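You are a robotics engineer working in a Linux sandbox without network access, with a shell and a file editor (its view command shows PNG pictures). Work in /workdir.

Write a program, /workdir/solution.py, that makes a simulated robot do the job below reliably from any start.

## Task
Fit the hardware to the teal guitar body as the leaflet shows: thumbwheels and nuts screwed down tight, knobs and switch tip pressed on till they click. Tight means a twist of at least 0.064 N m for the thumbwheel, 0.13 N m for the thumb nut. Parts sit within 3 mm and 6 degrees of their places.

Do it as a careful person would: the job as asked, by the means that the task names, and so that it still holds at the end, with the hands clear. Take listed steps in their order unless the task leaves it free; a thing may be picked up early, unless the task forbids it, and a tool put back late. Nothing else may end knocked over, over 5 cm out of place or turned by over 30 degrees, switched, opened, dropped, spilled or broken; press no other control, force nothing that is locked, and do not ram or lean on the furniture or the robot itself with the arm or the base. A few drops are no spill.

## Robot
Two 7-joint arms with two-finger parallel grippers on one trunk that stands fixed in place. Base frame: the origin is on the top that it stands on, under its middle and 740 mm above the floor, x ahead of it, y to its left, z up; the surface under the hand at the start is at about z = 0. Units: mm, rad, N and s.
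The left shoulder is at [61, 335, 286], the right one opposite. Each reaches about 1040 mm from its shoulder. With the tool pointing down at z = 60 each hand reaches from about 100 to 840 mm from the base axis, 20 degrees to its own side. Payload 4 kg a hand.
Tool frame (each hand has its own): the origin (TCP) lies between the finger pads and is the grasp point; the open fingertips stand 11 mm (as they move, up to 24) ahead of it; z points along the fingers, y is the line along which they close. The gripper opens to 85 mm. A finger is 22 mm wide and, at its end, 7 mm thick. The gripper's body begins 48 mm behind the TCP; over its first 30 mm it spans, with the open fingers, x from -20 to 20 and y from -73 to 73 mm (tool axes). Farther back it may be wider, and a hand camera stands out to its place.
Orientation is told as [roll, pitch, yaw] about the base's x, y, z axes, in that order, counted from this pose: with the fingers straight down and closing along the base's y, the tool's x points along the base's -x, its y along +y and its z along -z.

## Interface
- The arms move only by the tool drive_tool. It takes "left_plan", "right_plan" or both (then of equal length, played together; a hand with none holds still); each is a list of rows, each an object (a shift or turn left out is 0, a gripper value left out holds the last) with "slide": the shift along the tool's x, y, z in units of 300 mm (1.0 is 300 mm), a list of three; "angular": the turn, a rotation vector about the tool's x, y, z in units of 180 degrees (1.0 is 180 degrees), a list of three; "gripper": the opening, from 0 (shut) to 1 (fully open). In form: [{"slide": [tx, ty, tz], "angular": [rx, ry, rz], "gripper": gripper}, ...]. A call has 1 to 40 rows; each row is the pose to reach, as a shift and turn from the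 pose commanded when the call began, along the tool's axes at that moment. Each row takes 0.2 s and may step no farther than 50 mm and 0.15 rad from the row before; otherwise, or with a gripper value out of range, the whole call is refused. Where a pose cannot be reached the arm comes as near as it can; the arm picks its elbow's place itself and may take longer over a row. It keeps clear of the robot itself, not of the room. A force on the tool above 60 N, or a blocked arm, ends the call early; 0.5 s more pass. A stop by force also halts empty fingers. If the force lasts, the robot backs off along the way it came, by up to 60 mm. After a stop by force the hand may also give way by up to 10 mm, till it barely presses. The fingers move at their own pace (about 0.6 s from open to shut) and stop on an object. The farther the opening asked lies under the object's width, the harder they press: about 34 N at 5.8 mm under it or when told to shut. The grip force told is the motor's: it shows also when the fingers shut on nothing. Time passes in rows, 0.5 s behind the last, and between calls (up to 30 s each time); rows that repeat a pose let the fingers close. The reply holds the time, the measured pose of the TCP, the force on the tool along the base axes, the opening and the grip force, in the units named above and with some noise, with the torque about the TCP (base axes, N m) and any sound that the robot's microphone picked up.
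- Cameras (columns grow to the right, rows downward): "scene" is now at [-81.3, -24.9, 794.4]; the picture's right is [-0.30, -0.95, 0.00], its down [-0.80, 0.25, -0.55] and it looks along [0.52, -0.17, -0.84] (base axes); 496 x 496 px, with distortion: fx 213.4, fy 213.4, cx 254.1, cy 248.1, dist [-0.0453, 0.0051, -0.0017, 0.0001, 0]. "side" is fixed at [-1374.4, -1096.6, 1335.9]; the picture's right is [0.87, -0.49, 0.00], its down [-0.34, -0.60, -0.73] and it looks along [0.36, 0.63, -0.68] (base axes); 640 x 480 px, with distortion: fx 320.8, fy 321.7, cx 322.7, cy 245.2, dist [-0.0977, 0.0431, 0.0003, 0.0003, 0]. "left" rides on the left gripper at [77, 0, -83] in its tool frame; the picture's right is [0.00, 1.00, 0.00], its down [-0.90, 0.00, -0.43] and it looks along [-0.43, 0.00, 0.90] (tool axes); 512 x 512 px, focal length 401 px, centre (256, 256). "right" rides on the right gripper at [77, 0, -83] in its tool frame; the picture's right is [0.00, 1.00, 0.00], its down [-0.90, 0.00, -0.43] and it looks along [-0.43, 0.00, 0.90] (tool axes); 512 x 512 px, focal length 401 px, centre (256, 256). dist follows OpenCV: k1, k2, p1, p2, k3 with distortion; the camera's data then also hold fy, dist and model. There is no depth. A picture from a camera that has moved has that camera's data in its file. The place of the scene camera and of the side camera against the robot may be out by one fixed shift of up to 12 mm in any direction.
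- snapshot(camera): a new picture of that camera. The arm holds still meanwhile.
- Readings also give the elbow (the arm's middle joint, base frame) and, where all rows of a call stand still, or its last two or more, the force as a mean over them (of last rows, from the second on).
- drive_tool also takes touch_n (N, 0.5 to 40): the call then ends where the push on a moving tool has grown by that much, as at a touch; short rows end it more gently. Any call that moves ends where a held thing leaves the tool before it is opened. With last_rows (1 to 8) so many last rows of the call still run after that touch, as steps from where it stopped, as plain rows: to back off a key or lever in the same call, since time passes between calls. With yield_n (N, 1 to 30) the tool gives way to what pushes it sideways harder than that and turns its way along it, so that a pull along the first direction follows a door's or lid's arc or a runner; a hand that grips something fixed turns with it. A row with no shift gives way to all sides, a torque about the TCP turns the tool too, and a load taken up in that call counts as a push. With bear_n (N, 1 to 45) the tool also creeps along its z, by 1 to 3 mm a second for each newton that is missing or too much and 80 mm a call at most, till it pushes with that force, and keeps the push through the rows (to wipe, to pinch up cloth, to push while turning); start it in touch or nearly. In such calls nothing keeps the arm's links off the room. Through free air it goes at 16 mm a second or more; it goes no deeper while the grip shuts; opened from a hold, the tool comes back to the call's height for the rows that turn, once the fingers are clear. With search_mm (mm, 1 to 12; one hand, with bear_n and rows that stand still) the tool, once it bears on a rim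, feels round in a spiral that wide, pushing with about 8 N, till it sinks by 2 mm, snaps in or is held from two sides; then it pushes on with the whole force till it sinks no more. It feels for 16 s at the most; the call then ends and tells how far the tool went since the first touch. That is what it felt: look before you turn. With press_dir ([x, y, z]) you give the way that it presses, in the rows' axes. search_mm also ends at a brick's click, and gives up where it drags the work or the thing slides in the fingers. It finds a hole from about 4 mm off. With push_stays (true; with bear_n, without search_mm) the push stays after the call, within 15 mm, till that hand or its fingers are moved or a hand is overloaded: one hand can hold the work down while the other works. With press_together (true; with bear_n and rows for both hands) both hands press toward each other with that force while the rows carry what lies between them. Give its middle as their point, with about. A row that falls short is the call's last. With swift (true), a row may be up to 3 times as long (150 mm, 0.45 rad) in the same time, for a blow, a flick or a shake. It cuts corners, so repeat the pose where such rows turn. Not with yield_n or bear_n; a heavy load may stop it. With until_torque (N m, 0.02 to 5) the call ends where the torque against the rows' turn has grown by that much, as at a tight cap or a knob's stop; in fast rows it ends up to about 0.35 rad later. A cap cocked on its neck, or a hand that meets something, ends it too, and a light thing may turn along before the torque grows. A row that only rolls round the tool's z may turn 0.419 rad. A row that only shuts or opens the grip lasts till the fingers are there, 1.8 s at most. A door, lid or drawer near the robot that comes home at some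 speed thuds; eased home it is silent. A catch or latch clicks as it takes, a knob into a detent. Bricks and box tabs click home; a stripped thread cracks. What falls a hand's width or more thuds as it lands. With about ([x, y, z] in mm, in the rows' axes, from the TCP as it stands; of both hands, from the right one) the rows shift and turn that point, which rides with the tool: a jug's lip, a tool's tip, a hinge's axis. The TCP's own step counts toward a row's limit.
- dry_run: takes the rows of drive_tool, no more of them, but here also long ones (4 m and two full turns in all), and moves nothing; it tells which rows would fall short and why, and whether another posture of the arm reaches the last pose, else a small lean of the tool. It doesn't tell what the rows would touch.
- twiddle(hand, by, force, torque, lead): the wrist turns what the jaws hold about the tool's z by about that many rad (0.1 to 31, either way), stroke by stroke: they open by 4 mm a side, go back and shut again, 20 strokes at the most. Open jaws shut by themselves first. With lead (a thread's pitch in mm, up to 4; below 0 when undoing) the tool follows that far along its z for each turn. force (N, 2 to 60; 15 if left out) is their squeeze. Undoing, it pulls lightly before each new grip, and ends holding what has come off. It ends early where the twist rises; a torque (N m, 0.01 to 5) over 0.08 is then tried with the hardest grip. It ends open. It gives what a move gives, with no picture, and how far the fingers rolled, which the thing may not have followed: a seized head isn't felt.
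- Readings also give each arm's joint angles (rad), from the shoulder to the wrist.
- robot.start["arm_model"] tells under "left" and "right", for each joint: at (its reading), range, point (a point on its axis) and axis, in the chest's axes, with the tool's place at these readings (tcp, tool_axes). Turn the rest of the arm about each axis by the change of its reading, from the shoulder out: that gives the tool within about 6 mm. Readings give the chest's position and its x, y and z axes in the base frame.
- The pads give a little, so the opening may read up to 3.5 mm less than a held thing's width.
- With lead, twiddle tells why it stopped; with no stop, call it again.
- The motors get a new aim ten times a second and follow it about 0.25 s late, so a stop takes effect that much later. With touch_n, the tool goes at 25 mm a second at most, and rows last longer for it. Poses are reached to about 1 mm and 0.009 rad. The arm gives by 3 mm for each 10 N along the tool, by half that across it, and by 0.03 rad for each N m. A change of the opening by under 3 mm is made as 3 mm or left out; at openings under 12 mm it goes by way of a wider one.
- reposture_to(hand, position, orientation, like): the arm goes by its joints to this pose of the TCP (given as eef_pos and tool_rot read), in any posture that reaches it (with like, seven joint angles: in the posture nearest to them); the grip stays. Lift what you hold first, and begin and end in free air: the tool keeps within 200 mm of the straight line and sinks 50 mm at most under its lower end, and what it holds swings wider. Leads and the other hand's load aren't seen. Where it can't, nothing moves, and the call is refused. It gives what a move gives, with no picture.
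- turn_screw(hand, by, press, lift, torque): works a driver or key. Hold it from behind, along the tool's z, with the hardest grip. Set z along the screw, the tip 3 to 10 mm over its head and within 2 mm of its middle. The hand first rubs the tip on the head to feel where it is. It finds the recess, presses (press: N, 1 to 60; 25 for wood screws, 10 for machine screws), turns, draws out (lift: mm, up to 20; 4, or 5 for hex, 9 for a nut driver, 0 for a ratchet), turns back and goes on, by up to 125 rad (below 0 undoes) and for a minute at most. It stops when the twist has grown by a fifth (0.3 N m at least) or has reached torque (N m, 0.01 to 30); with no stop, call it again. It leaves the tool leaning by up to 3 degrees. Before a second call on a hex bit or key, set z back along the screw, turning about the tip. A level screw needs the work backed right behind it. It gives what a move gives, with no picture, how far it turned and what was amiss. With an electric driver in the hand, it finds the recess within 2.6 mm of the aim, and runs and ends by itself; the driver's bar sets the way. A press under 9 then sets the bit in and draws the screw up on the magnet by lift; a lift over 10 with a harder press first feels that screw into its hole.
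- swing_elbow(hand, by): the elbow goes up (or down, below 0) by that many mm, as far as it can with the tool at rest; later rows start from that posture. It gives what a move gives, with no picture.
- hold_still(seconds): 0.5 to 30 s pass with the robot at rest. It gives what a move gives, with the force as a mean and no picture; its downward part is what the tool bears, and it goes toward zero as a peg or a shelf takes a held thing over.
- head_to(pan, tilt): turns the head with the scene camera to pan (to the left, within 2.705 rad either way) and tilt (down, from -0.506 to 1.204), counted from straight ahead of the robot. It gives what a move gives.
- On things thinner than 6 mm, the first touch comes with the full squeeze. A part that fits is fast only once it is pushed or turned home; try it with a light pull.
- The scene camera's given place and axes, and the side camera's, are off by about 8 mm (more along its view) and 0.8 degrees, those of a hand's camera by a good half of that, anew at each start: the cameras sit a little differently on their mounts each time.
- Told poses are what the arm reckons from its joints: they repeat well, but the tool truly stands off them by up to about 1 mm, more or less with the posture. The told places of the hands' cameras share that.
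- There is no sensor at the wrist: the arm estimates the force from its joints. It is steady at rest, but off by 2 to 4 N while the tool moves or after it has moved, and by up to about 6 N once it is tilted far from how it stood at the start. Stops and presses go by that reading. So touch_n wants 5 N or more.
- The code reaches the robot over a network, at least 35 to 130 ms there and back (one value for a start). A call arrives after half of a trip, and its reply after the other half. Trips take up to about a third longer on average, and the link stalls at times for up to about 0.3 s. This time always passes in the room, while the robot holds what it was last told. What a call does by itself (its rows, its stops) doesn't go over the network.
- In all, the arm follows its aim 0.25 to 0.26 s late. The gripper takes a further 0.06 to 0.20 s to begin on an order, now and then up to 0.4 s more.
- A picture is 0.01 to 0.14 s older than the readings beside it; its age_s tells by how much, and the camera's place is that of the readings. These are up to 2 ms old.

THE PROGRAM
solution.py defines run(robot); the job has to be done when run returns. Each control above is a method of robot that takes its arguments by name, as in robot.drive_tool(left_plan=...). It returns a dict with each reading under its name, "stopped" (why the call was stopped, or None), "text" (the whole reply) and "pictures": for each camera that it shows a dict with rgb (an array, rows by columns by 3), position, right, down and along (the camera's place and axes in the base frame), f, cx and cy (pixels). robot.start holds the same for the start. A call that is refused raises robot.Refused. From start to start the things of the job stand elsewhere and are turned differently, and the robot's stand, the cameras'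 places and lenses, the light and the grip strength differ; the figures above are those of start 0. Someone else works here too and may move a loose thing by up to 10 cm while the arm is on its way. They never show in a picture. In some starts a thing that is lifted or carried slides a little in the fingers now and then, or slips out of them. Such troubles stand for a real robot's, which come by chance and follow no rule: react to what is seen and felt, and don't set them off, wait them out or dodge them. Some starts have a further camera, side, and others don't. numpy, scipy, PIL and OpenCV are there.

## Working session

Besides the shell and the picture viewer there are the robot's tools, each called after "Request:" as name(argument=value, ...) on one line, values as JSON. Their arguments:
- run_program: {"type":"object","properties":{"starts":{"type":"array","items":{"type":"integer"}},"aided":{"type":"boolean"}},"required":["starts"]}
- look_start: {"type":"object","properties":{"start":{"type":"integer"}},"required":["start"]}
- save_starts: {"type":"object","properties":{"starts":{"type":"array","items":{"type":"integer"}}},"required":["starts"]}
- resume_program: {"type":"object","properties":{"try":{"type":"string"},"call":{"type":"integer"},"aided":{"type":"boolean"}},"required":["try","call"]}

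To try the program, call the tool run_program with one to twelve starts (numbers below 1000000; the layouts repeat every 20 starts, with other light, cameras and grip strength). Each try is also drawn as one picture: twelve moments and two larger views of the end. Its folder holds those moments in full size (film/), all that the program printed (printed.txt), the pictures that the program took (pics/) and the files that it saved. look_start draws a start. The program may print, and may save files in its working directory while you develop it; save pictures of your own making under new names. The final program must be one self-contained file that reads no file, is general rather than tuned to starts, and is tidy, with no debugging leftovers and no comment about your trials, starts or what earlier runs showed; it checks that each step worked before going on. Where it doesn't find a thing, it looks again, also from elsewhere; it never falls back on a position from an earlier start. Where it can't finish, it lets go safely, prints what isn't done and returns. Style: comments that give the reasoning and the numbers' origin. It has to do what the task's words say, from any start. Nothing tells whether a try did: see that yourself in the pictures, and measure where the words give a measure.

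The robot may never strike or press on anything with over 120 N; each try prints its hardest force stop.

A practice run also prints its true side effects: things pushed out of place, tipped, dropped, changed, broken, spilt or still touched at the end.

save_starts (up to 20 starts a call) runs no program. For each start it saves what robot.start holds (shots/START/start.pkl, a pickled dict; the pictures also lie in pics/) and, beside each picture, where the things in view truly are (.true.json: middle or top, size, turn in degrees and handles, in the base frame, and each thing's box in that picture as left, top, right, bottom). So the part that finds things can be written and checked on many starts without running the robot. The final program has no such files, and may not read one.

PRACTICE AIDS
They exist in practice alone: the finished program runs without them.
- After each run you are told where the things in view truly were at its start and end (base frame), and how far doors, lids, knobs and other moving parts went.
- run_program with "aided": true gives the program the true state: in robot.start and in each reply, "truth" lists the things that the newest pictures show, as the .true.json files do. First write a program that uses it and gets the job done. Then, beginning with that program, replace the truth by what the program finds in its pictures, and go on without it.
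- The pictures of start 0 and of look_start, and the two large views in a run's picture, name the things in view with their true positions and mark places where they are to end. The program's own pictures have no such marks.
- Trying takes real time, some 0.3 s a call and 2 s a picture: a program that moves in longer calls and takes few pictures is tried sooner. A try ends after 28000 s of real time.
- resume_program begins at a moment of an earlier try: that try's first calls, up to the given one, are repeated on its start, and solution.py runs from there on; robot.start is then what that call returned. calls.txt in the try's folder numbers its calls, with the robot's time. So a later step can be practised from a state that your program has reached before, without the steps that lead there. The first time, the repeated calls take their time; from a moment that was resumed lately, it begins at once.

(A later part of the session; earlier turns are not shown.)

```bash
cd /workdir; cat src/d_room.py src/e_edges.py src/f_body.py src/g_parts.py
```

```text
# ---------------------------------------------------------------- obstacles

AMPLE = 12.0    # a gap beyond which more room is no gain


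class Rod:
    def __init__(self, start, end, radius):
        self.start, self.span, self.radius = np.array(start, float), np.subtract(end, start), radius

    def gaps(self, centres, radii):
        offset = centres - self.start
        share = np.clip(offset @ self.span / (self.span @ self.span), 0, 1)
        return np.linalg.norm(offset - share[..., None] * self.span, axis=-1) - self.radius - radii


class Prism:
    """A polygon, widened by a margin, that stands on the table and reaches up to top."""

    def __init__(self, polygon, top, margin=0.0):
        self.polygon, self.top, self.margin = np.asarray(polygon, float)[:, :2], top, margin
        self.middle = self.polygon.mean(0)
        self.radius = np.linalg.norm(self.polygon - self.middle, axis=1).max()

    def gaps(self, centres, radii):
        above = np.maximum(centres[..., 2] - self.top, 0)
        level = np.sqrt((centres[..., 0] - self.middle[0]) ** 2 + (centres[..., 1] - self.middle[1]) ** 2) - self.radius
        # Only near balls are worth the exact distance.
        near = np.maximum(level, above) < radii + 30
        if near.any():
            offset = centres[near][:, None, :2] - self.polygon
            edges = np.roll(self.polygon, -1, 0) - self.polygon
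            share = np.clip((offset * edges).sum(-1) / (edges * edges).sum(-1), 0, 1)
            crossed = (offset[..., 1] < 0) != (offset[..., 1] < edges[:, 1])
            crossed &= (offset[..., 0] * edges[:, 1] < offset[..., 1] * edges[:, 0]) == (edges[:, 1] > 0)
            outside = crossed.sum(1) % 2 == 0
            level[near] = np.linalg.norm(offset - share[..., None] * edges, axis=-1).min(1) * outside
        gaps = np.sqrt(np.maximum(level - self.margin, 0) ** 2 + above ** 2) - radii
        # Heights are known well, so whatever passes over the top is as good as clear.
        return np.where(above > radii, np.maximum(gaps, AMPLE), gaps)


def hull(points):
    return cv2.convexHull(np.asarray(points, np.float32)[:, :2].copy())[:, 0].astype(float)


def circle(diameter, x=0.0, y=0.0, corners=24):
    """The polygon whose sides touch the circle."""
    angles, radius = np.arange(corners) * 2 * math.pi / corners, diameter / 2 / math.cos(math.pi / corners)
    return np.stack([x + radius * np.cos(angles), y + radius * np.sin(angles)], 1)


def box(length, width, x=0.0, y=0.0):
    return np.array([(-1, -1), (1, -1), (1, 1), (-1, 1)]) * [length / 2, width / 2] + [x, y]


# The robot's fixed parts, measured in its own pictures: the mast's foot, bracket, pole and head,
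# and each arm's column with the socket box behind it.
ROBOT_FEET = [Prism(circle(104), 50), Prism(box(150, 66, -18), 118)]
ROBOT_FEET += [Prism(polygon, top) for x, y, _ in SHOULDERS.values()
               for polygon, top in ((circle(96, x, y), 335), (box(50, 70, x - 40, y), 130))]
COLUMNS = [Rod(shoulder * [1, 1, 0], shoulder, 48) for shoulder in SHOULDERS.values()]
MAST = [Rod((0, 0, 100), (-170, 0, 700), 25), Rod((-170, 0, 700), (-90, 0, 800), 80)]


# ---------------------------------------------------------------- fitting shapes to edges

class Edges:
    """Points on a thing's edges, each with the edge's direction and the normals of its two faces.

    A smooth edge, as between the facets of a cylinder, shows only where it is the silhouette."""

    def __init__(self, points, tangents, faces, smooth):
        self.points, self.tangents, self.faces, self.smooth = points, tangents, faces, smooth

    def __add__(self, other):
        return Edges(*map(np.concatenate, zip(vars(self).values(), vars(other).values())))

    def __getitem__(self, chosen):
        return Edges(*(values[chosen] for values in vars(self).values()))

    def moved(self, pose):
        return Edges(pose.apply(self.points), self.tangents @ pose.R.T, self.faces @ pose.R.T, self.smooth)

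    def seen_from(self, eye):
        facing = (unit(eye - self.points)[:, None] * self.faces).sum(-1)
        return np.where(self.smooth, facing.prod(1) < 0, facing.max(1) > 0.2)


def join(edges):
    return functools.reduce(Edges.__add__, edges)


def edge(start, end, faces, smooth=False):
    count = math.ceil(np.linalg.norm(end - start) / 3)
    points = start + np.outer((np.arange(count) + 0.5) / count, end - start)
    return Edges(points, np.tile(unit(end - start), (count, 1)), np.tile(faces, (count, 1, 1)), np.full(count, smooth))


def lifted(polygon, z):
    return np.column_stack([polygon, np.full(len(polygon), float(z))])


def rim(polygon, z, face=UP, walled=False):
    """The edge round a counter-clockwise polygon on a level face; walled if the face ends there."""
    corners = lifted(polygon, z)
    return join(edge(a, b, [face, np.cross(unit(b - a), UP) if walled else face])
                for a, b in zip(corners, np.roll(corners, -1, 0)))


def solid(polygon, low, high, rounding=0.0):
    """The edges of an upright prism. A rounded top edge shows halfway round its bend, 0.3 radii in and down."""
    corners = lifted(polygon, low)
    walls = np.cross(unit(np.roll(corners, -1, 0) - corners), UP)
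    uprights = [edge(corner, corner + (high - low - rounding) * UP, faces, len(polygon) > 8)
                for corner, faces in zip(corners, zip(walls, np.roll(walls, 1, 0)))]
    top = polygon * (1 - 0.6 * rounding / np.ptp(polygon, axis=0))
    return join([rim(top, high - 0.3 * rounding, UP, True), rim(polygon, low, -UP, True), *uprights])


def contrast(steps):
    return np.linalg.norm(steps, axis=-1)


def trace(view, edges, reach, strength=contrast):
    """Look across each edge, up to reach pixels, for the strongest step in colour.

    Returns which points are in view, the pixels found, the direction searched and the strengths."""
    pixels = view.project(edges.points)
    along = unit(view.project(edges.points + 0.1 * edges.tangents) - pixels)
    across = along[:, ::-1] * [-1, 1]
    shown = view.shows(pixels) & edges.seen_from(view.camera.p)
    pixels, along, across = pixels[shown], along[shown], across[shown]
    offsets = np.arange(-reach - 1, reach + 1.1, 0.25)
    lines = pixels[:, None] + offsets[:, None] * across[:, None]
    profile = view.colours(np.array([lines + k * along[:, None] for k in (-1, 0, 1)])).mean(0)
    steps, offsets = strength(profile[:, 8:] - profile[:, :-8]), offsets[4:-4]
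    # Of two edges the nearer is preferred, and a slope at the window's end is no edge.
    peaks = (steps[:, 1:-1] >= steps[:, :-2]) & (steps[:, 1:-1] > steps[:, 2:])
    merit = peaks * steps[:, 1:-1] / (1 + 2 * (offsets[1:-1] / reach) ** 2)
    row, k = np.arange(len(steps)), merit.argmax(1) + 1
    before, best, after = steps[row, k - 1], steps[row, k], steps[row, k + 1]
    fine = np.clip(0.125 * (before - after) / np.minimum(before - 2 * best + after, -1e-6), -0.2, 0.2)
    return shown, pixels + (offsets[k] + fine)[:, None] * across, across, np.maximum(best, 0) * peaks.any(1)


def fit_edges(scene, spread, reaches, strength=contrast):
    """Find the values x for which scene(x), a list of (view, edges), lies on the pictures' edges.

    spread is how far each value may be expected from 0. Returns x and, for each view, the number
    of points in view and how many of them lie on an edge."""
    spread = np.maximum(spread, 1e-6)
    x = np.zeros(len(spread))
    for reach in reaches:
        traced = [trace(view, edges, reach, strength) for view, edges in scene(x)]

        def misses(values):
            return np.concatenate([((view.project(edges.points[shown]) - pixels) * across).sum(1)
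                                   for (view, edges), (shown, pixels, across, _) in zip(scene(values), traced)])

        miss = misses(x)
        slopes = np.stack([misses(x + step) - miss for step in np.diag(spread) * 1e-3], 1) * 1e3
        clear = clearness(np.concatenate([t[3] for t in traced]))
        # Cauchy weights; the fit is linear enough to keep one set of slopes while they settle.
        step = np.zeros(len(x))
        for scale in (reach, reach / 2, reach / 4, reach / 4, reach / 4):
            weights = clear / (scale ** 2 + (miss + slopes @ step) ** 2)
            step = -np.linalg.solve(slopes.T * weights @ slopes + np.eye(len(x)), slopes.T * weights @ miss + x / spread)
        x = x + step * spread
    on_edge = clear * np.exp(-(miss + slopes @ step) ** 2 / 2)
    counts = [len(t[3]) for t in traced]
    return x, np.array(counts), np.array([part.sum() for part in np.split(on_edge, np.cumsum(counts)[:-1])])


def clearness(strength):
    """0 to 1. The pictures' grain makes steps of up to about 8 of 255 levels."""
    return strength ** 4 / (strength ** 4 + 12.0 ** 4)


def nudged(pose, x, axes=np.eye(3)):
    """The pose shifted by x[:3] and turned about its origin by x[3:6], both along these axes."""
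    return Pose(pose.p + axes @ x[:3], turn(axes @ x[3:6]) @ pose.R)


def agreement(view, edges, shifts, most=1000):
    """For each shift, the sum of how well the picture's edges run along these; each counts up to 1."""
    edges = edges[edges.seen_from(view.camera.p)]
    every = 1 + len(edges.points) // most
    points, tangents = edges.points[::every], edges.tangents[::every]
    pixels = view.project(points + shifts[:, None])
    shown = view.shows(pixels)
    if not shown.any():
        return np.zeros(len(shifts))
    dx, dy = unit(view.project(points + 0.1 * tangents) - view.project(points)).T
    alike = (sample(view.directions(), pixels) * np.stack([dx * dx - dy * dy, 2 * dx * dy], -1)).sum(-1)
    return every * (alike * shown).sum(-1)


def locate(views, edges, pose, spread, axes=np.eye(3), x=(0,), y=(0,), z=(0,), roll=(0,), pitch=(0,), yaw=(0,)):
    """Fit a rigid shape to the pictures, starting from the best of all these nudges to its pose.

    Returns the pose and, for each view, a match from 0 to 1: the share of the edges that lie where
    the pose puts them and run its way. What is out of view counts against it beyond half of the shape."""
    shifts, turns = np.array(list(itertools.product(x, y, z)), float), list(itertools.product(roll, pitch, yaw))
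    start = pose
    if len(shifts) * len(turns) > 1:
        turned = [edges.moved(nudged(pose, np.r_[0.0, 0, 0, angles], axes)) for angles in turns]
        scores = np.array([sum(agreement(view, shape, shifts @ axes.T, 150) for view in views) for shape in turned])
        i, j = np.unravel_index(scores.argmax(), scores.shape)
        start = nudged(pose, np.r_[shifts[j], turns[i]], axes)

    def scene(values):
        moved = edges.moved(nudged(start, values, axes))
        return [(view, moved) for view in views]

    values, shown, found = fit_edges(scene, spread, (4, 3, 2, 2))
    along, facing = np.array([(max(0, agreement(view, shape, np.zeros((1, 3)))[0]), shape.seen_from(view.camera.p).sum())
                              for view, shape in scene(values)]).T
    return nudged(start, values, axes), np.sqrt(found * along) / np.maximum(shown, facing / 2 + 1)


def span(reach, step=1.0):
    """Even steps through 0 that reach about so far to each side."""
    count = round(reach / step)
    return np.arange(-count, count + 1) * step


# ---------------------------------------------------------------- the guitar body

# The body's frame: the origin is the middle of the bridge pickup's cavity on the top face, x points
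# to the neck. All sizes were measured in the hand cameras' pictures.
MAT_TOP, BODY_TOP = 2.0, 46.0
OUTLINE = np.array([
    (-187, 0), (-182, 55), (-165, 98), (-135, 132), (-100, 148), (-70, 151), (-35, 141), (5, 119), (35, 107),
    (65, 105), (110, 114), (160, 125), (190, 117), (212, 88), (205, 70), (188, 50), (190, 27), (190, -30),
    (160, -35), (146, -50), (155, -68), (178, -82), (182, -98), (165, -112), (120, -112), (65, -105),
    (30, -111), (-10, -132), (-45, -148), (-80, -152), (-120, -141), (-160, -106), (-181, -58)], float)
CAVITIES = [box(39.3, 71.2), box(39.3, 71.2, 97)]
NECK_POCKET = box(50, 53.7, 153.1)
POCKET_EDGES = rim(NECK_POCKET, 0)[rim(NECK_POCKET, 0).points[:, 0] < 175]     # it is open towards the neck
RECESS_EDGES = rim(CAVITIES[0], 0) + rim(CAVITIES[1], 0) + POCKET_EDGES
POSTS, STUDS = [(-41, -37), (-41, 37)], [(-91, -41), (-91, 41)]
POTS = [(-13, -98), (-63, -116), (-113, -106), (-148, -68)]
PINS, SWITCH = [(52, -72), (112, -75)], (152, 84)
# What stands on the body, as (polygon, foot, top). Shafts show 0.5 mm thinner than they are.
FITTINGS = [(circle(diameter, *at, corners=16), low, high) for places, diameter, low, high in (
    (POSTS, 12, 0, 2), (POSTS, 4.5, 2, 19.5), (STUDS, 5.5, 0, 30), (POTS, 5.3, 2, 13.5),
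    (PINS, 12, 0, 6), (PINS, 3.5, 6, 13.5), ([SWITCH], 11, 0, 6), ([SWITCH], 3, 6, 20)) for at in places]
FITTINGS += [(circle(11, corners=6)[::-1, ::-1] + at, 0, 2) for at in POTS]
LANDMARKS = join([RECESS_EDGES, *(solid(*fitting) for fitting in FITTINGS)])


def wood_to_teal(steps):
    return steps @ [-1.0, 1.0, 1.0]


def spot_body(view, grid, yaws):
    """Match the outline to the picture's teal. Returns the score (about 1 for the body) and the pose."""
    pixels = view.project(grid.at(BODY_TOP))
    red, green, blue = np.moveaxis(view.colours(pixels), -1, 0)
    teal = (green > 1.15 * red + 3) & (blue > 1.03 * red)
    # The varnish mirrors the lamps, so white counts neither for nor against.
    glare = np.minimum(red, blue) > (np.median(green[teal]) if teal.any() else 255)
    evidence = (np.where(teal, 1.0, np.where(glare, 0.0, -1.0)) * view.shows(pixels)).astype(np.float32)
    patch = Grid((-260, -260), (260 + grid.cell / 2,) * 2, grid.cell)
    border = np.ones((int(40 / grid.cell) | 1,) * 2)
    matches = []
    for yaw in yaws:
        outline, *recesses = [polygon @ turn_z(yaw)[:2, :2].T for polygon in [OUTLINE, NECK_POCKET] + CAVITIES]
        inside = patch.fill(outline)
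        template = (1.5 * inside - 0.5 * cv2.dilate(inside, border) - 4.0 * patch.fill(*recesses)) / inside.sum()
        scores = cv2.filter2D(evidence, -1, template.astype(np.float32), borderType=cv2.BORDER_CONSTANT)
        matches.append((scores.max(), upright([*grid.xy.reshape(-1, 2)[scores.argmax()], BODY_TOP], yaw)))
    return max(matches, key=lambda match: match[0])


def respot_body(view, body, reach):
    grid = Grid(body.p[:2] - 260 - reach, body.p[:2] + 260 + reach, 3)
    return spot_body(view, grid, body.yaw + np.radians(np.arange(-30, 31, 2)))


def calibrate(views, body):
    """Fit the camera's mount and the body's pose to the recesses' edges, seen from all round.

    Returns both, and the share of the edges that were found where the fit puts them."""
    def scene(x):
        edges = RECESS_EDGES.moved(nudged(body, x[6:]))
        return [(view.remount(x[:6]), edges) for view in views]

    # An arm that reaches the body in few ways cannot tell its height from the camera's, so that is held tightly.
    body, spread = Pose([*body.p[:2], BODY_TOP], body.R), [6, 6, 8, 0.012, 0.012, 0.012, 10, 10, 0.15, 0, 0, 0.05]
    x, shown, found = fit_edges(scene, spread, (25, 25, 20, 16, 12, 8, 6, 4, 3, 2), wood_to_teal)
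    return x[:6], nudged(body, x[6:]), found.sum() / max(shown.sum(), 1)


def mat_colour(views, body):
    """The mat is the dull, dark ground round the body."""
    around = body.apply(lifted(np.vstack([OUTLINE * 1.12, OUTLINE * 1.2]), MAT_TOP - BODY_TOP))
    colours = np.vstack([view.colours(view.project(around))[view.shows(view.project(around))] for view in views])
    dull = (colours.max(1) < 1.35 * colours.min(1)) & (colours[:, 1] < 140)
    if dull.sum() < 8:
        raise Trouble('the mat round the body is not in view')
    return np.median(colours[dull], 0)


# ---------------------------------------------------------------- the parts

# Bounds on View.tones (light, warm, lime). Steel mirrors the room, so its light varies most.
STEEL = (0.1, -0.15, -0.06), (1.6, 0.25, 0.06)
GOLD = (0.0, 0.7, 0.2), (1.6, 2.2, 0.7)
BLACK = (-1.3, -0.1, -0.05), (0.6, 0.28, 0.06)
MIXED = (-0.2, -0.15, -0.06), (1.6, 0.9, 0.25)      # steel with gold on it
WHITE = (0.7, -0.05, -0.04), (1.5, 0.2, 0.05)
CREAM = (0.6, 0.22, 0.04), (1.4, 0.55, 0.16)
ORANGE = (-0.4, 0.85, -0.15), (1.0, 2.4, 0.45)
MAT = (-0.9, -0.12, -0.04), (0.7, 0.11, 0.04)
WOOD = (-0.4, 0.4, 0.02), (1.0, 0.72, 0.12)


def within(tones, bounds):
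    """1 inside the bounds, falling to 0 outside."""
    beyond = np.maximum(0, np.maximum(bounds[0] - tones, tones - bounds[1]))
    return np.exp(-((beyond / [0.15, 0.08, 0.04]) ** 2).sum(-1))


class Posture:
    """One way for a part to lie: what shows from above, in a level frame under its middle."""

    def __init__(self, kind, polygons, height, period, offset=Pose()):
        self.kind, self.height, self.period = kind, height, period
        self.offset = offset        # the part's own frame
        self.edges = join(rim(polygon, height) for polygon in polygons)
        grid = Grid((-65, -65), (65, 65), 0.5)
        inside = grid.fill(polygons[0])
        self.face = grid.at(height)[cv2.erode(inside - grid.fill(*polygons[1:]), np.ones((5, 5))) > 0][::7]
        self.around = grid.at(0)[cv2.dilate(inside, np.ones((33, 33))) > cv2.dilate(inside, np.ones((29, 29)))][::23]


class Kind:
    """A sort of part. Its frame has the origin under its middle and, once fitted, the body's axes."""

    def __init__(self, name, paint, outline, height, period, seats, entry, low, holes=(), marks=(),
                 rest=0.0, rounding=0.0):
        self.name, self.paint, self.outline, self.height = name, paint, outline, height
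        self.period = period        # the turn after which it looks the same; 0 for a round one
        self.turns = np.array([turn_z(yaw) for yaw in np.arange(0, 6.28, period or math.pi / 12)])
        self.alike = [Pose(R=axes) for axes in self.turns]
        self.seats = [Pose(seat) for seat in seats]     # where it belongs, in the body's frame
        self.entry = entry          # how high over the body it first meets what it slides over or into
        self.low = low              # how far above its underside the fingertips end
        self.rest = rest            # how high above the table it is kept
        self.marks = np.array([mark.mean(0) for mark in marks])     # spots of another colour on its top
        self.radius = np.linalg.norm(outline, axis=1).max()
        self.half = half_x, half_y = np.ptp(outline, axis=0) / 2
        self.corners = np.vstack([lifted(outline, 0), lifted(outline, height)])
        self.blocks = [self.corners]    # its convex pieces
        self.edges = join([solid(outline, 0, height, rounding), *(rim(hole, 0, -UP) for hole in holes),
                           *(rim(polygon, height) for polygon in [*holes, *marks])])
        self.proud = self.edges[self.edges.points[:, 2] + seats[0][2] > -0.1]     # what shows once it is fitted
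        self.standing = Posture(self, [outline, *holes, *marks], height, period)
        self.lying = Posture(self, [box(height, 2 * half_y)], half_x * (2 if period else 1), math.pi,
                             Pose((-height / 2, 0, half_x), turn_y(math.pi / 2)))
        self.inverted = Posture(self, [polygon[::-1] * [1, -1] for polygon in [outline, *holes]], height, period,
                                Pose(UP * height, np.diag([1.0, -1.0, -1.0])))
        # How it may come to rest after a fall, as far as that looks different from afar.
        self.postures = ([self.standing] + [self.lying] * bool(height > 0.8 * half_x)
                         + [self.inverted] * bool(marks or period > math.pi))


def bores(diameter, *places):
    return [circle(diameter, *at, corners=12) for at in places or [(0, 0)]]


POLES = [circle(5, x, y, 8) for x in (-9, 9) for y in range(-25, 26, 10)]
SADDLES = [box(5.4, 8.6, 0, 10.4 * (k - 2.5)) for k in range(6)]
GUARD_OUTLINE = np.array([(-56, 2), (-40, -19), (30, -25), (54, -20), (43, 22), (-54, 22)], float)

WHEEL = Kind('thumbwheel', STEEL, circle(19), 8, 0, [(*at, 2) for at in POSTS], 20, 1.3, bores(5.2))
BRIDGE = Kind('bridge', MIXED, box(14, 88), 9, math.pi, [(-41, 0, 10)], 20, 1.5,
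              bores(5.8, (0, -37), (0, 37)), SADDLES)
SPACER = Kind('spacer', BLACK, circle(16), 8, 0, [(*at, 0) for at in STUDS], 30, 1.6, bores(6.6))
TAILPIECE = Kind('tailpiece', STEEL, box(18, 102), 12, math.pi, [(-91, 0, 8)], 30, 2, bores(6.8, (0, -41), (0, 41)))
NUT = Kind('thumb nut', GOLD, circle(19), 12, 0, [(*at, 20) for at in STUDS], 30, 3, bores(6.2))
BLACK_PICKUP = Kind('bridge pickup', BLACK, box(38, 70), 22, math.pi, [(0, 0, -12)], 0, 13.5, marks=POLES, rounding=3)
SILVER_PICKUP = Kind('neck pickup', STEEL, box(38, 70), 22, math.pi, [(97, 0, -12)], 0, 13.5, marks=POLES, rounding=3)
RING = Kind('pickup ring', CREAM, box(48, 92), 8, math.pi, [(0, 0, 0), (97, 0, 0)], 10, 1.6, [box(39.5, 71.7)])
RING.blocks = [np.vstack([lifted(wall, 0), lifted(wall, 8)]) for side in (-1, 1)
               for wall in (box(4.3, 92, 21.9 * side), box(48, 10.2, 0, 40.9 * side))]
GUARD = Kind('pickguard', WHITE, GUARD_OUTLINE, 3, 2 * math.pi, [(82, -72, 6)], 13.5, -3.5,
             bores(5.3, (-30, 0), (30, -3)), rest=12)
SWITCH_RING = Kind('switch ring', BLACK, circle(33), 3, 0, [(*SWITCH, 0)], 6, -1.9, [circle(13)], rest=12)
TIP = Kind('switch tip', ORANGE, circle(12), 16, 0, [(*SWITCH, 10)], 20, 4, rounding=1)
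TONE_KNOB = Kind('tone knob', BLACK, circle(25), 16, 0, [(*at, 2) for at in POTS[2:]], 13.5, 3, rounding=1)
VOLUME_KNOB = Kind('volume knob', CREAM, circle(25), 16, 0, [(*at, 2) for at in POTS[:2]], 13.5, 3, rounding=1)
TONE_KNOB.edges = TONE_KNOB.proud = TONE_KNOB.edges + rim(circle(22), 16)   # on black, its top's flat shows best
LEAFLET_ORDER = [WHEEL, BRIDGE, SPACER, TAILPIECE, NUT, BLACK_PICKUP, SILVER_PICKUP, RING, GUARD, SWITCH_RING,
                 TIP, TONE_KNOB, VOLUME_KNOB]


# The task asks for 0.064 and 0.13 N m; half as much again covers the noise of the wrist's reading.
TORQUES = {WHEEL: 0.1, NUT: 0.2}
THREADS = {WHEEL: 5.0, NUT: 6.0}    # how far above its seat a part meets its thread
PITCH = 1.0
PRESSED_ON = (TIP, TONE_KNOB, VOLUME_KNOB)
PICKUPS = (BLACK_PICKUP, SILVER_PICKUP)


class Part:
    def __init__(self, kind, pose):
        self.kind, self.pose = kind, pose
        self.ends_known = False     # of a lying part: whether it has been seen which end has the hole,
        self.ends_tried = False     # and whether that has been tried where it is now
        self.tries = 0              # how often it has been screwed or pressed since it was put down
        self.fast = False           # whether it has been screwed tight or has clicked
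        self.home = None            # once it is fitted: which of its kind's seats it has taken,
        self.seat = None            # and its measured pose in the body's frame

    @property
    def middle(self):
        return self.pose.apply(UP * self.kind.height / 2)

    @property
    def lies(self):
        return abs(self.pose.R[2, 2]) < 0.5

    @property
    def inverted(self):
        return self.pose.R[2, 2] <= -0.5

    @property
    def posture(self):
        return self.kind.lying if self.lies else self.kind.inverted if self.inverted else self.kind.standing

    @property
    def stands(self):
        return self.posture is self.kind.standing

    @property
    def needs_both_hands(self):
        """A long part is turned over by passing it from hand to hand, a round one by leaning the hand."""
        return bool(self.kind.period) and not self.stands

    @property
    def frame(self):
        """The level frame on the ground under it. If it lies, x points from its underside to its top."""
        if self.lies:
            return upright(self.middle - UP * self.kind.half[0], math.atan2(self.pose.R[1, 2], self.pose.R[0, 2]))
        return upright(self.middle - UP * self.kind.height / 2, self.pose.yaw)

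    def swap_ends(self):
        self.pose = self.pose @ self.kind.inverted.offset

    def prism(self):
        corners = self.pose.apply(self.kind.corners)
        if self.seat is not None:
            return Prism(hull(corners), self.pose.p[2] - self.seat.p[2] + self.home.p[2] + self.kind.height, 0.7)
        return Prism(hull(corners), corners[:, 2].max() + 2, 2)

    def measure(self, views, edges, reach, rises, floor):
        """Fit its edges to the pictures, up to reach to the side and by these rises from its pose.

        Returns the match. If that is poor the part may lie on something or lean, and that is tried too."""
        frame, radius = self.frame, self.kind.radius
        own, turns = frame.inverse() @ self.pose, bool(self.kind.period or self.lies)
        edges, yaws = edges.moved(own), span(2 * turns) * 1.2 / radius
        level, leaning = [1, 1, 1, 0, 0, 0.05 * turns], [1, 1, 1, 0.04, 0.04, 0.05 * turns]
        pose, match = locate(views, edges, frame, level, frame.R, span(reach), span(reach), rises, yaw=yaws)
        # A step of tilt moves the rim by 1.6 mm; a part caught on one edge leans by up to 0.4 rad.
        half_x, half_y = self.kind.half
        wider = [(level, dict(x=span(9, 1.5), y=span(9, 1.5), z=np.arange(-12, 28, 1.5), yaw=2 * yaws)),
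                 (leaning, dict(x=span(3, 1.5), y=span(3, 1.5), z=span(7.5, 1.5),
                                roll=span(min(8 / half_y, 0.4), 1.6 / half_y), pitch=span(min(8 / half_x, 0.4), 1.6 / half_x)))]
        for spread, ranges in wider:
            if match.mean() < 0.72:
                other, other_match = locate(views, edges, pose, spread, frame.R, **ranges)
                if other_match.mean() > match.mean() + 0.07:
                    log('      wider', pose.local(other.p), Rotation.from_matrix(other.R @ pose.R.T).as_rotvec(degrees=True), match, other_match)  # DEV
                    pose, match = other, other_match
        if pose.p[2] < floor - 2:
            # Nothing sinks into what it rests on: one of two edges that run close together was taken for the other.
            pose, match = locate(views, edges, upright([*pose.p[:2], floor], pose.yaw), np.multiply(level, [1, 1, 0, 0, 0, 1]),
                                 frame.R, span(4, 0.5), span(4, 0.5))
        self.pose = pose @ own
        return match

    def shows_hole(self, view, z):
        """Whether its end at height z is darker in the middle. Light falls off towards the table, so the
        middle is compared with its two level sides."""
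        across = unit(np.cross(self.pose.R[:, 2], UP)) if self.lies else self.pose.R[:, 0]
        along = np.cross(self.pose.R[:, 2], across)
        points = self.pose.apply(UP * z) + span(4, 0.5)[:, None, None] * across + span(1)[:, None] * along
        light = view.colours(view.project(points)).mean((1, 2))
        log('      hole', z, light.round())  # DEV
        return light[4:-4].min() < 0.8 * (light[:2].mean() + light[-2:].mean()) / 2
```

```bash
cd /workdir; cat src/h_find.py src/i_grips.py
```

```text
# ---------------------------------------------------------------- the table and what stands on it

BENCH_HALF = 640.0      # parts are laid out up to 520 mm along from the body, and may be moved by 100 mm


def ground_kinds(view, points):
    """For each point, whether the picture shows mat, wood or the teal body there."""
    pixels = view.project(points)
    tones = view.tones(sample(cv2.blur(view.rgb, (3, 3)), pixels))
    return np.array([within(tones, MAT) > 0.6, within(tones, WOOD) > 0.6, tones[..., 1] < -0.15]) & view.shows(pixels)


def shaped(mask, operation, size):
    """A morphological operation with a disc that is size cells wide."""
    disc = cv2.getStructuringElement(cv2.MORPH_ELLIPSE, (size, size))
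    return cv2.morphologyEx(mask.astype(np.uint8), operation, disc) > 0


class Room:
    """The room above the table. Whatever a camera has looked through onto bare ground is free;
    the rest is taken as filled, up to a little over the leaflet's 265 mm."""
    CELL, LEVELS = 6, 47

    def __init__(self, views, body, prisms, earlier=None):
        self.grid = grid = earlier.grid if earlier else Grid((-120, body.p[1] - 800), (900, body.p[1] + 800), self.CELL)
        ground = grid.at(MAT_TOP / 2)
        mat, wood, _ = np.sum([ground_kinds(view, ground) for view in views], 0)
        shown = np.sum([view.shows(view.project(ground)) for view in views], 0)
        outline = body.apply(lifted(OUTLINE, 0))
        guitar = shaped(grid.fill(outline), cv2.MORPH_DILATE, 7)
        # Dark grey is mat only if it joins the ground round the body: shade looks just the same.
        pieces, _ = ndimage.label(shaped((2 * mat > shown) | guitar, cv2.MORPH_OPEN, 7))
        on_mat = (pieces == grid.lookup(pieces.astype(np.float32), body.p[None])[0]) & (2 * mat > shown)
        self.mat = cv2.boxPoints(cv2.minAreaRect(grid.xy[on_mat].astype(np.float32)))
        self.on_mat = grid.fill(self.mat)
        table = hull(np.vstack([grid.xy[shaped(wood > 0, cv2.MORPH_OPEN, 5)], self.mat]))
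        self.wall = table[:, 0].max()
        clear, blocked = sum(self.carve(view, outline, prisms) for view in views)
        levels = np.arange(self.LEVELS, dtype=np.int16)[:, None, None] * self.CELL
        heights = np.where(clear > 0, levels, self.LEVELS * self.CELL).min(0)
        # Other kits stand beyond the mat's ends. Their glass valves let the ground show, but not their caps.
        along, ends = body.local(ground)[..., 0], body.local(lifted(self.mat, 0))[:, 0]
        beyond = (along < ends.min()) | (along > ends.max())
        caps = (clear == 0) & (blocked > 1) & (np.roll(clear, -2, 0) > 0) & (levels < 120) & beyond
        # More pictures let more rays through the glass, so caps that have once been seen are kept.
        self.caps = np.maximum((caps * (levels + self.CELL)).max(0), earlier.caps if earlier else 0)
        heights = np.maximum(heights, self.caps)
        # The body, the parts and the robot's own feet, which stand before x = 130, have exact shapes instead.
        tall = (heights > 30) & ((grid.fill(table) > 0) | (abs(along) > BENCH_HALF))
        tall &= (ground[..., 0] > 130) & (grid.fill(outline) == 0)
        tall = shaped(tall, cv2.MORPH_OPEN, 3)
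        # Their wooden holder passes for table too, so they get a low, wide foot.
        foot = tall | shaped(tall, cv2.MORPH_DILATE, 5) & beyond
        self.heights = np.where(tall, heights, 30 * foot)
        # The distance to the nearest filled cell, up to 16 cells: first within each level, then across them.
        space = np.dstack([np.minimum(ndimage.distance_transform_edt(self.heights <= z), 16).astype(np.float32)
                           for z in np.arange(self.LEVELS + 17) * self.CELL])
        self.space = np.sqrt(ndimage.grey_erosion(space ** 2, structure=-span(16)[None, None] ** 2)) * self.CELL
        level = (self.on_mat == 1) & (mat > 0), (self.on_mat == 0) & (wood > 0) & (ground[..., 0] > 130)
        self.flat = sum(ndimage.distance_transform_edt(ndimage.binary_fill_holes(area) & ~foot & (self.on_mat == 1 - k))
                        for k, area in enumerate(level)) * self.CELL

    def bare(self, view, grid):
        mat, wood, _ = ground_kinds(view, grid.at(MAT_TOP / 2))
        return wood | mat & (grid.fill(self.mat) > 0)

    def carve(self, view, outline, prisms):
        """For each level and cell, whether this camera looks past it at the ground, and whether at something else."""
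        grid, eye = self.grid, view.camera.p
        fine = Grid(grid.low, grid.xy[-1, -1], 3)

        def cast(xy, z):
            return eye[:2] + (xy[..., :2] - eye[:2]) * eye[2] / max(eye[2] - z, 1)

        parts = fine.fill(*(hull(np.vstack([prism.polygon, cast(prism.polygon, prism.top)])) for prism in prisms))
        guitar = shaped(fine.fill(outline, cast(outline, BODY_TOP)), cv2.MORPH_DILATE, 5)
        shown = view.shows(view.project(fine.at(0)))
        strange = shown & ~(self.bare(view, fine) | guitar & ground_kinds(view, fine.at(0))[2])
        # Glass and print have gaps that pass for ground: specks go, then gaps are closed and a margin is added.
        strange = shaped(strange & ~shaped(parts, cv2.MORPH_DILATE, 5), cv2.MORPH_OPEN, 3)
        strange = shaped(shaped(strange, cv2.MORPH_CLOSE, 13), cv2.MORPH_DILATE, 3)
        verdict = (shaped(shown, cv2.MORPH_ERODE, 5) * (1 + strange)).astype(np.uint8)
        verdicts = np.array([sample(verdict, fine.pixels(cast(grid.xy, z)), cv2.INTER_NEAREST, cv2.BORDER_CONSTANT)
                             * (z < eye[2] - 40) for z in range(0, self.LEVELS * self.CELL, self.CELL)])
        return np.array([verdicts == 1, verdicts == 2], np.uint8)

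    def floor(self, point):
        return MAT_TOP * float(self.grid.lookup(self.on_mat, np.array([point]))[0])

    def gaps(self, centres, radii):
        cells = (centres - [*self.grid.low, 0]) / self.CELL
        space = ndimage.map_coordinates(self.space, np.moveaxis(cells, -1, 0), order=1, mode='nearest')
        return np.minimum(space - self.CELL / 2, self.wall - centres[..., 0]) - radii


# ---------------------------------------------------------------- finding parts

def propose(field, grid, posture):
    """Where the edges in a field of directions run like the posture's, as (score, place, yaw)."""
    shrink = 2 if posture.kind.radius > 20 else 1
    field = cv2.resize(field, None, fx=1 / shrink, fy=1 / shrink, interpolation=cv2.INTER_AREA)
    (rows, columns, _), half = field.shape, math.ceil(60 / shrink)
    # The field's rows run along x, so an edge at the angle a to x has the doubled angle pi - 2a there.
    agreement = [np.pad(cv2.transform(field, 100 * np.array([[-math.cos(a), math.sin(a)]])).astype(np.int16), half)
                 for a in np.arange(16) * math.pi / 8]
    yaws = np.arange(0, posture.period or 0.01, math.pi / (20 * shrink))
    sums = np.zeros((len(yaws), rows, columns), np.int16)
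    for total, yaw in zip(sums, yaws):
        edges = posture.edges.moved(upright((0, 0, 0), yaw))
        bins = np.round(np.arctan2(edges.tangents[:, 1], edges.tangents[:, 0]) * 16 / math.pi).astype(int) % 16
        for direction, (i, j) in zip(bins, np.round(edges.points[:, :2] / shrink).astype(int) + half):
            total += agreement[direction][i:i + rows, j:j + columns]
    best = sums.max(0) / (100 * len(posture.edges.points))
    peaks = np.argwhere((best >= cv2.dilate(best, np.ones((9, 9)))) & (best > (0.3 if posture.period else 0.45)))
    return [(best[i, j], grid.low + shrink * np.array([i, j]) + (shrink - 1) / 2, yaws[sums[:, i, j].argmax()])
            for i, j in peaks]


def shows_marks(view, kind, frame):
    """Whether the face that is up has the kind's poles or saddles: steel on the black pickup, else gold."""
    marks, face = (view.tones(np.median(view.colours(view.project(frame.apply(points))), 0))
                   for points in (lifted(kind.marks, kind.height), kind.standing.face))
    lighter, warmer, _ = marks - face
    return lighter > 0.15 if kind is BLACK_PICKUP else warmer > 0.2


def paint_fits(view, posture, frame):
    """0 to 1: whether the picture has the part's colours there."""
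    kind = posture.kind
    colours = view.colours(view.project(frame.apply(posture.face)))
    tones = view.tones(np.median(colours, 0))
    fit = within(tones, (BLACK[0], STEEL[1]) if kind in PICKUPS else kind.paint)
    # Under a lamp's glare gold turns as white as steel; such a picture tells little.
    if np.median(colours[:, 1]) > 235 and kind.paint in (STEEL, GOLD):
        fit = max(fit, 0.8)
    if kind is TIP:
        # Where there is hardly any blue, only red over green tells orange (0.31 to 0.66) from gold (up to 0.32).
        fit *= np.clip((tones[1] / 2 - tones[2] - 0.25) / 0.1, 0, 1)
    if kind in PICKUPS and posture is kind.standing:
        # Black shines like steel, so the poles tell the two apart.
        fit *= shows_marks(view, BLACK_PICKUP, frame) == (kind is BLACK_PICKUP)
    if len(kind.marks) and posture is kind.inverted:
        fit *= not shows_marks(view, kind, frame)
    return float(fit)


def sightings(view, postures, room, anywhere):
    """What may be parts in these postures, each given with its floor's height, as (score, posture, frame)."""
    grid, fields = view.footprint(), {}
    grounds = room.bare(view, grid).astype(np.uint8), ground_kinds(view, grid.at(BODY_TOP))[2].astype(np.uint8)
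    for posture, foot in postures:
        bare = grounds[int(foot > BODY_TOP / 2)]
        z = 4 * round((foot + posture.height) / 4)
        if z not in fields:
            pixels = view.project(grid.at(z))
            # Wood grain stays under 2.5 levels a mm.
            fields[z] = directions(view.colours(pixels), 0.8, 2.5) * view.shows(pixels)[..., None]
        for _, place, yaw in sorted(propose(fields[z], grid, posture), key=lambda p: -p[0])[:25]:
            frame = upright([*place, foot], yaw)
            # Parts lie on bare ground, unlike their pictures on the leaflet and the knobs of other things.
            free = min(1.0, max(grid.lookup(bare, frame.apply(posture.around)).mean() / 0.5, 0.8 * anywhere))
            if free * paint_fits(view, posture, frame) > 0.4:
                frame, match = locate([view], posture.kind.edges.moved(posture.offset), frame,
                                      [1, 1, 0, 0, 0, 0.05 * bool(posture.period)])
                yield match[0] * free * paint_fits(view, posture, frame), posture, frame


def search(views, postures, room, anywhere):
    """Join the sightings of several pictures to parts, as (score, part), the best first."""
    groups = []
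    for number, view in enumerate(views):
        for score, posture, frame in sorted(sightings(view, postures, room, anywhere), key=lambda s: -s[0]):
            group = next((g for g in groups if g[0] is posture and np.linalg.norm(g[1].p - frame.p) < 8), None)
            if group is None:
                groups.append([posture, frame, {number: score}])
            else:
                if score > max(group[2].values()):
                    group[1] = frame
                group[2].setdefault(number, score)
    found = []
    for posture, frame, scores in groups:
        # A part may be hidden in the other pictures, but a second sighting makes it surer.
        best, second = sorted([*scores.values(), 0], reverse=True)[:2]
        found.append((0.75 * best + 0.25 * max(second, best / 2), Part(posture.kind, frame @ posture.offset)))
    return sorted(found, key=lambda item: -item[0])


# ---------------------------------------------------------------- grips

SPARE = 10.0    # how much wider than a part the fingers open for it
QUARTER = math.pi / 2

# Where the fingers may close on a part, in its frame: the camera's heading, the width between the pads,
# the place between them, and how far above its underside the fingertips end. The cost ranks the choices.
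Hold = collections.namedtuple('Hold', 'cost heading width x y low')
Grip = collections.namedtuple('Grip', 'cost width tool')


def holds(kind):
    if kind in (BRIDGE, TAILPIECE):
        return [Hold(abs(y) / 25, QUARTER, 2 * kind.half[0], 0, y, kind.low) for y in (0, -18, 18, -33, 33)]
    if kind in PICKUPS:
        return [Hold(0, QUARTER, 38, 0, 0, kind.low), Hold(0.2, 0, 70, 0, 0, kind.low)]
    if kind is RING:
        # Beside the bridge there is no room for a finger, so a ring may also go by its 10 mm end wall,
        # with the inner finger above the pickup.
        return ([Hold(abs(y) / 25, QUARTER, 48, 0, y, kind.low) for y in (0, -20, 20)]
                + [Hold(0.6, 0, 10.2, 0, y, 4.5) for y in (-40.9, 40.9)])
    if kind is GUARD:
        # One pad lies flat on its straight edge, 22 mm from its origin.
        return [Hold(abs(x) / 25, heading, width, x, 22 - width / 2, kind.low)
                for heading in (0, math.pi) for x, width in ((0, 45.4), (-30, 42.8), (25, 47))]
    # Next to a wall a round part is taken nearer to the pads' edge.
    return [Hold(abs(x) / 2, 0, 2 * kind.outline[0, 0], x, 0, kind.low) for x in (0, -5, 5)]


def end_holds(part):
    """Holds near one end of a long part, which leave the other end to the other hand."""
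    kind = part.kind
    if kind is GUARD:
        return [hold._replace(y=-hold.y if part.inverted else hold.y) for hold in holds(kind) if hold.x]
    return [Hold(0, heading, kind.height if part.lies else 2 * kind.half[0], 0, y, min(kind.low, 4))
            for heading in (-QUARTER, QUARTER) for y in (-23, 23)]


def lying_holds(kind):
    """Holds across and along a round part that lies on its side."""
    return [Hold(0, k * QUARTER, width, 0, 0, max(1.3, kind.radius - 8))
            for k, width in enumerate([2 * kind.outline[0, 0], kind.height] * 2)]


def tool_for(hold, lean, corner):
    """The tool's pose with the pads' lowest corner at the hold's height, this far along the heading."""
    axes = tool_axes(hold.heading, lean)
    lowest = turn_z(hold.heading)[:, 0] * corner + [hold.x, hold.y, hold.low]
    return Pose(lowest - axes @ [-math.copysign(PAD_HALF, lean), 0, tip_reach(hold.width)], axes)


def gripped(tool, part):
    """The part's pose in the tool's frame once the pads have set it square between them."""
    held = tool.inverse() @ part.pose
    closing = held.R[1]
    square = unit(closing * ([0, 0, 1] if abs(closing[2]) > 0.7 else [1, 1, 0]))
    middle = Pose(UP * part.kind.height / 2)
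    return held @ middle @ Pose(R=turn(np.cross(square, closing))) @ middle.inverse()


def grips(part, by_an_end=False):
    """The ways to grip a part, in its level frame, the best first."""
    kind, found = part.kind, []
    rolls = part.lies and not kind.period
    # The fingertips reach 3 mm down a flat-sided part, or half way; at a lying round one 2 mm past its axis.
    highest = kind.radius - 2 if rolls else max(part.posture.height - 3, part.posture.height / 2)
    choices = lying_holds(kind) if rolls else end_holds(part) if by_an_end else holds(kind)
    # Raised by 2.2 mm the fingertips clear the mat's edge beside a part on the bare table.
    # They reach past a thin part's underside only while it lies on its rest.
    rises = (0, 1.3, 1.1 - kind.low) if kind.rest else (0, 2.2, 4)
    for hold, rise in itertools.product(choices, rises):
        hold = hold._replace(cost=hold.cost + rise / 4, low=hold.low + rise)
        if hold.low > highest:
            continue
        for lean in (0, 0.15, -0.15, 0.3, -0.3, 0.45, -0.45, 0.6, -0.6, 0.75, 0.9):
            # A leaning pad reaches deepest at its corner. That is brought near the middle, where the pad's
            # edge is then at most 1.8 mm higher.
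            corner = -math.copysign(min(6, 1.8 / math.tan(abs(lean))) if lean else PAD_HALF, lean)
            found.append(Grip(hold.cost + 0.3 * bool(lean) + 2.5 * abs(lean), hold.width, tool_for(hold, lean, corner)))
        if rolls and hold.heading == math.pi:
            # Taken at 62 degrees towards its hole, it stands on the hole when the hand leans 28 degrees
            # the other way. The pads cover 6.5 mm of its length and stay clear of the table both times.
            for lean in (1.08, 0.96, 0.84):
                corner = 6.5 - kind.height / 2 - (kind.radius - hold.low) / math.tan(lean)
                found.append(Grip(hold.cost + 0.5 + 3 * (1.08 - lean), hold.width, tool_for(hold, lean, corner)))
    return sorted(found, key=lambda grip: grip.cost)
```

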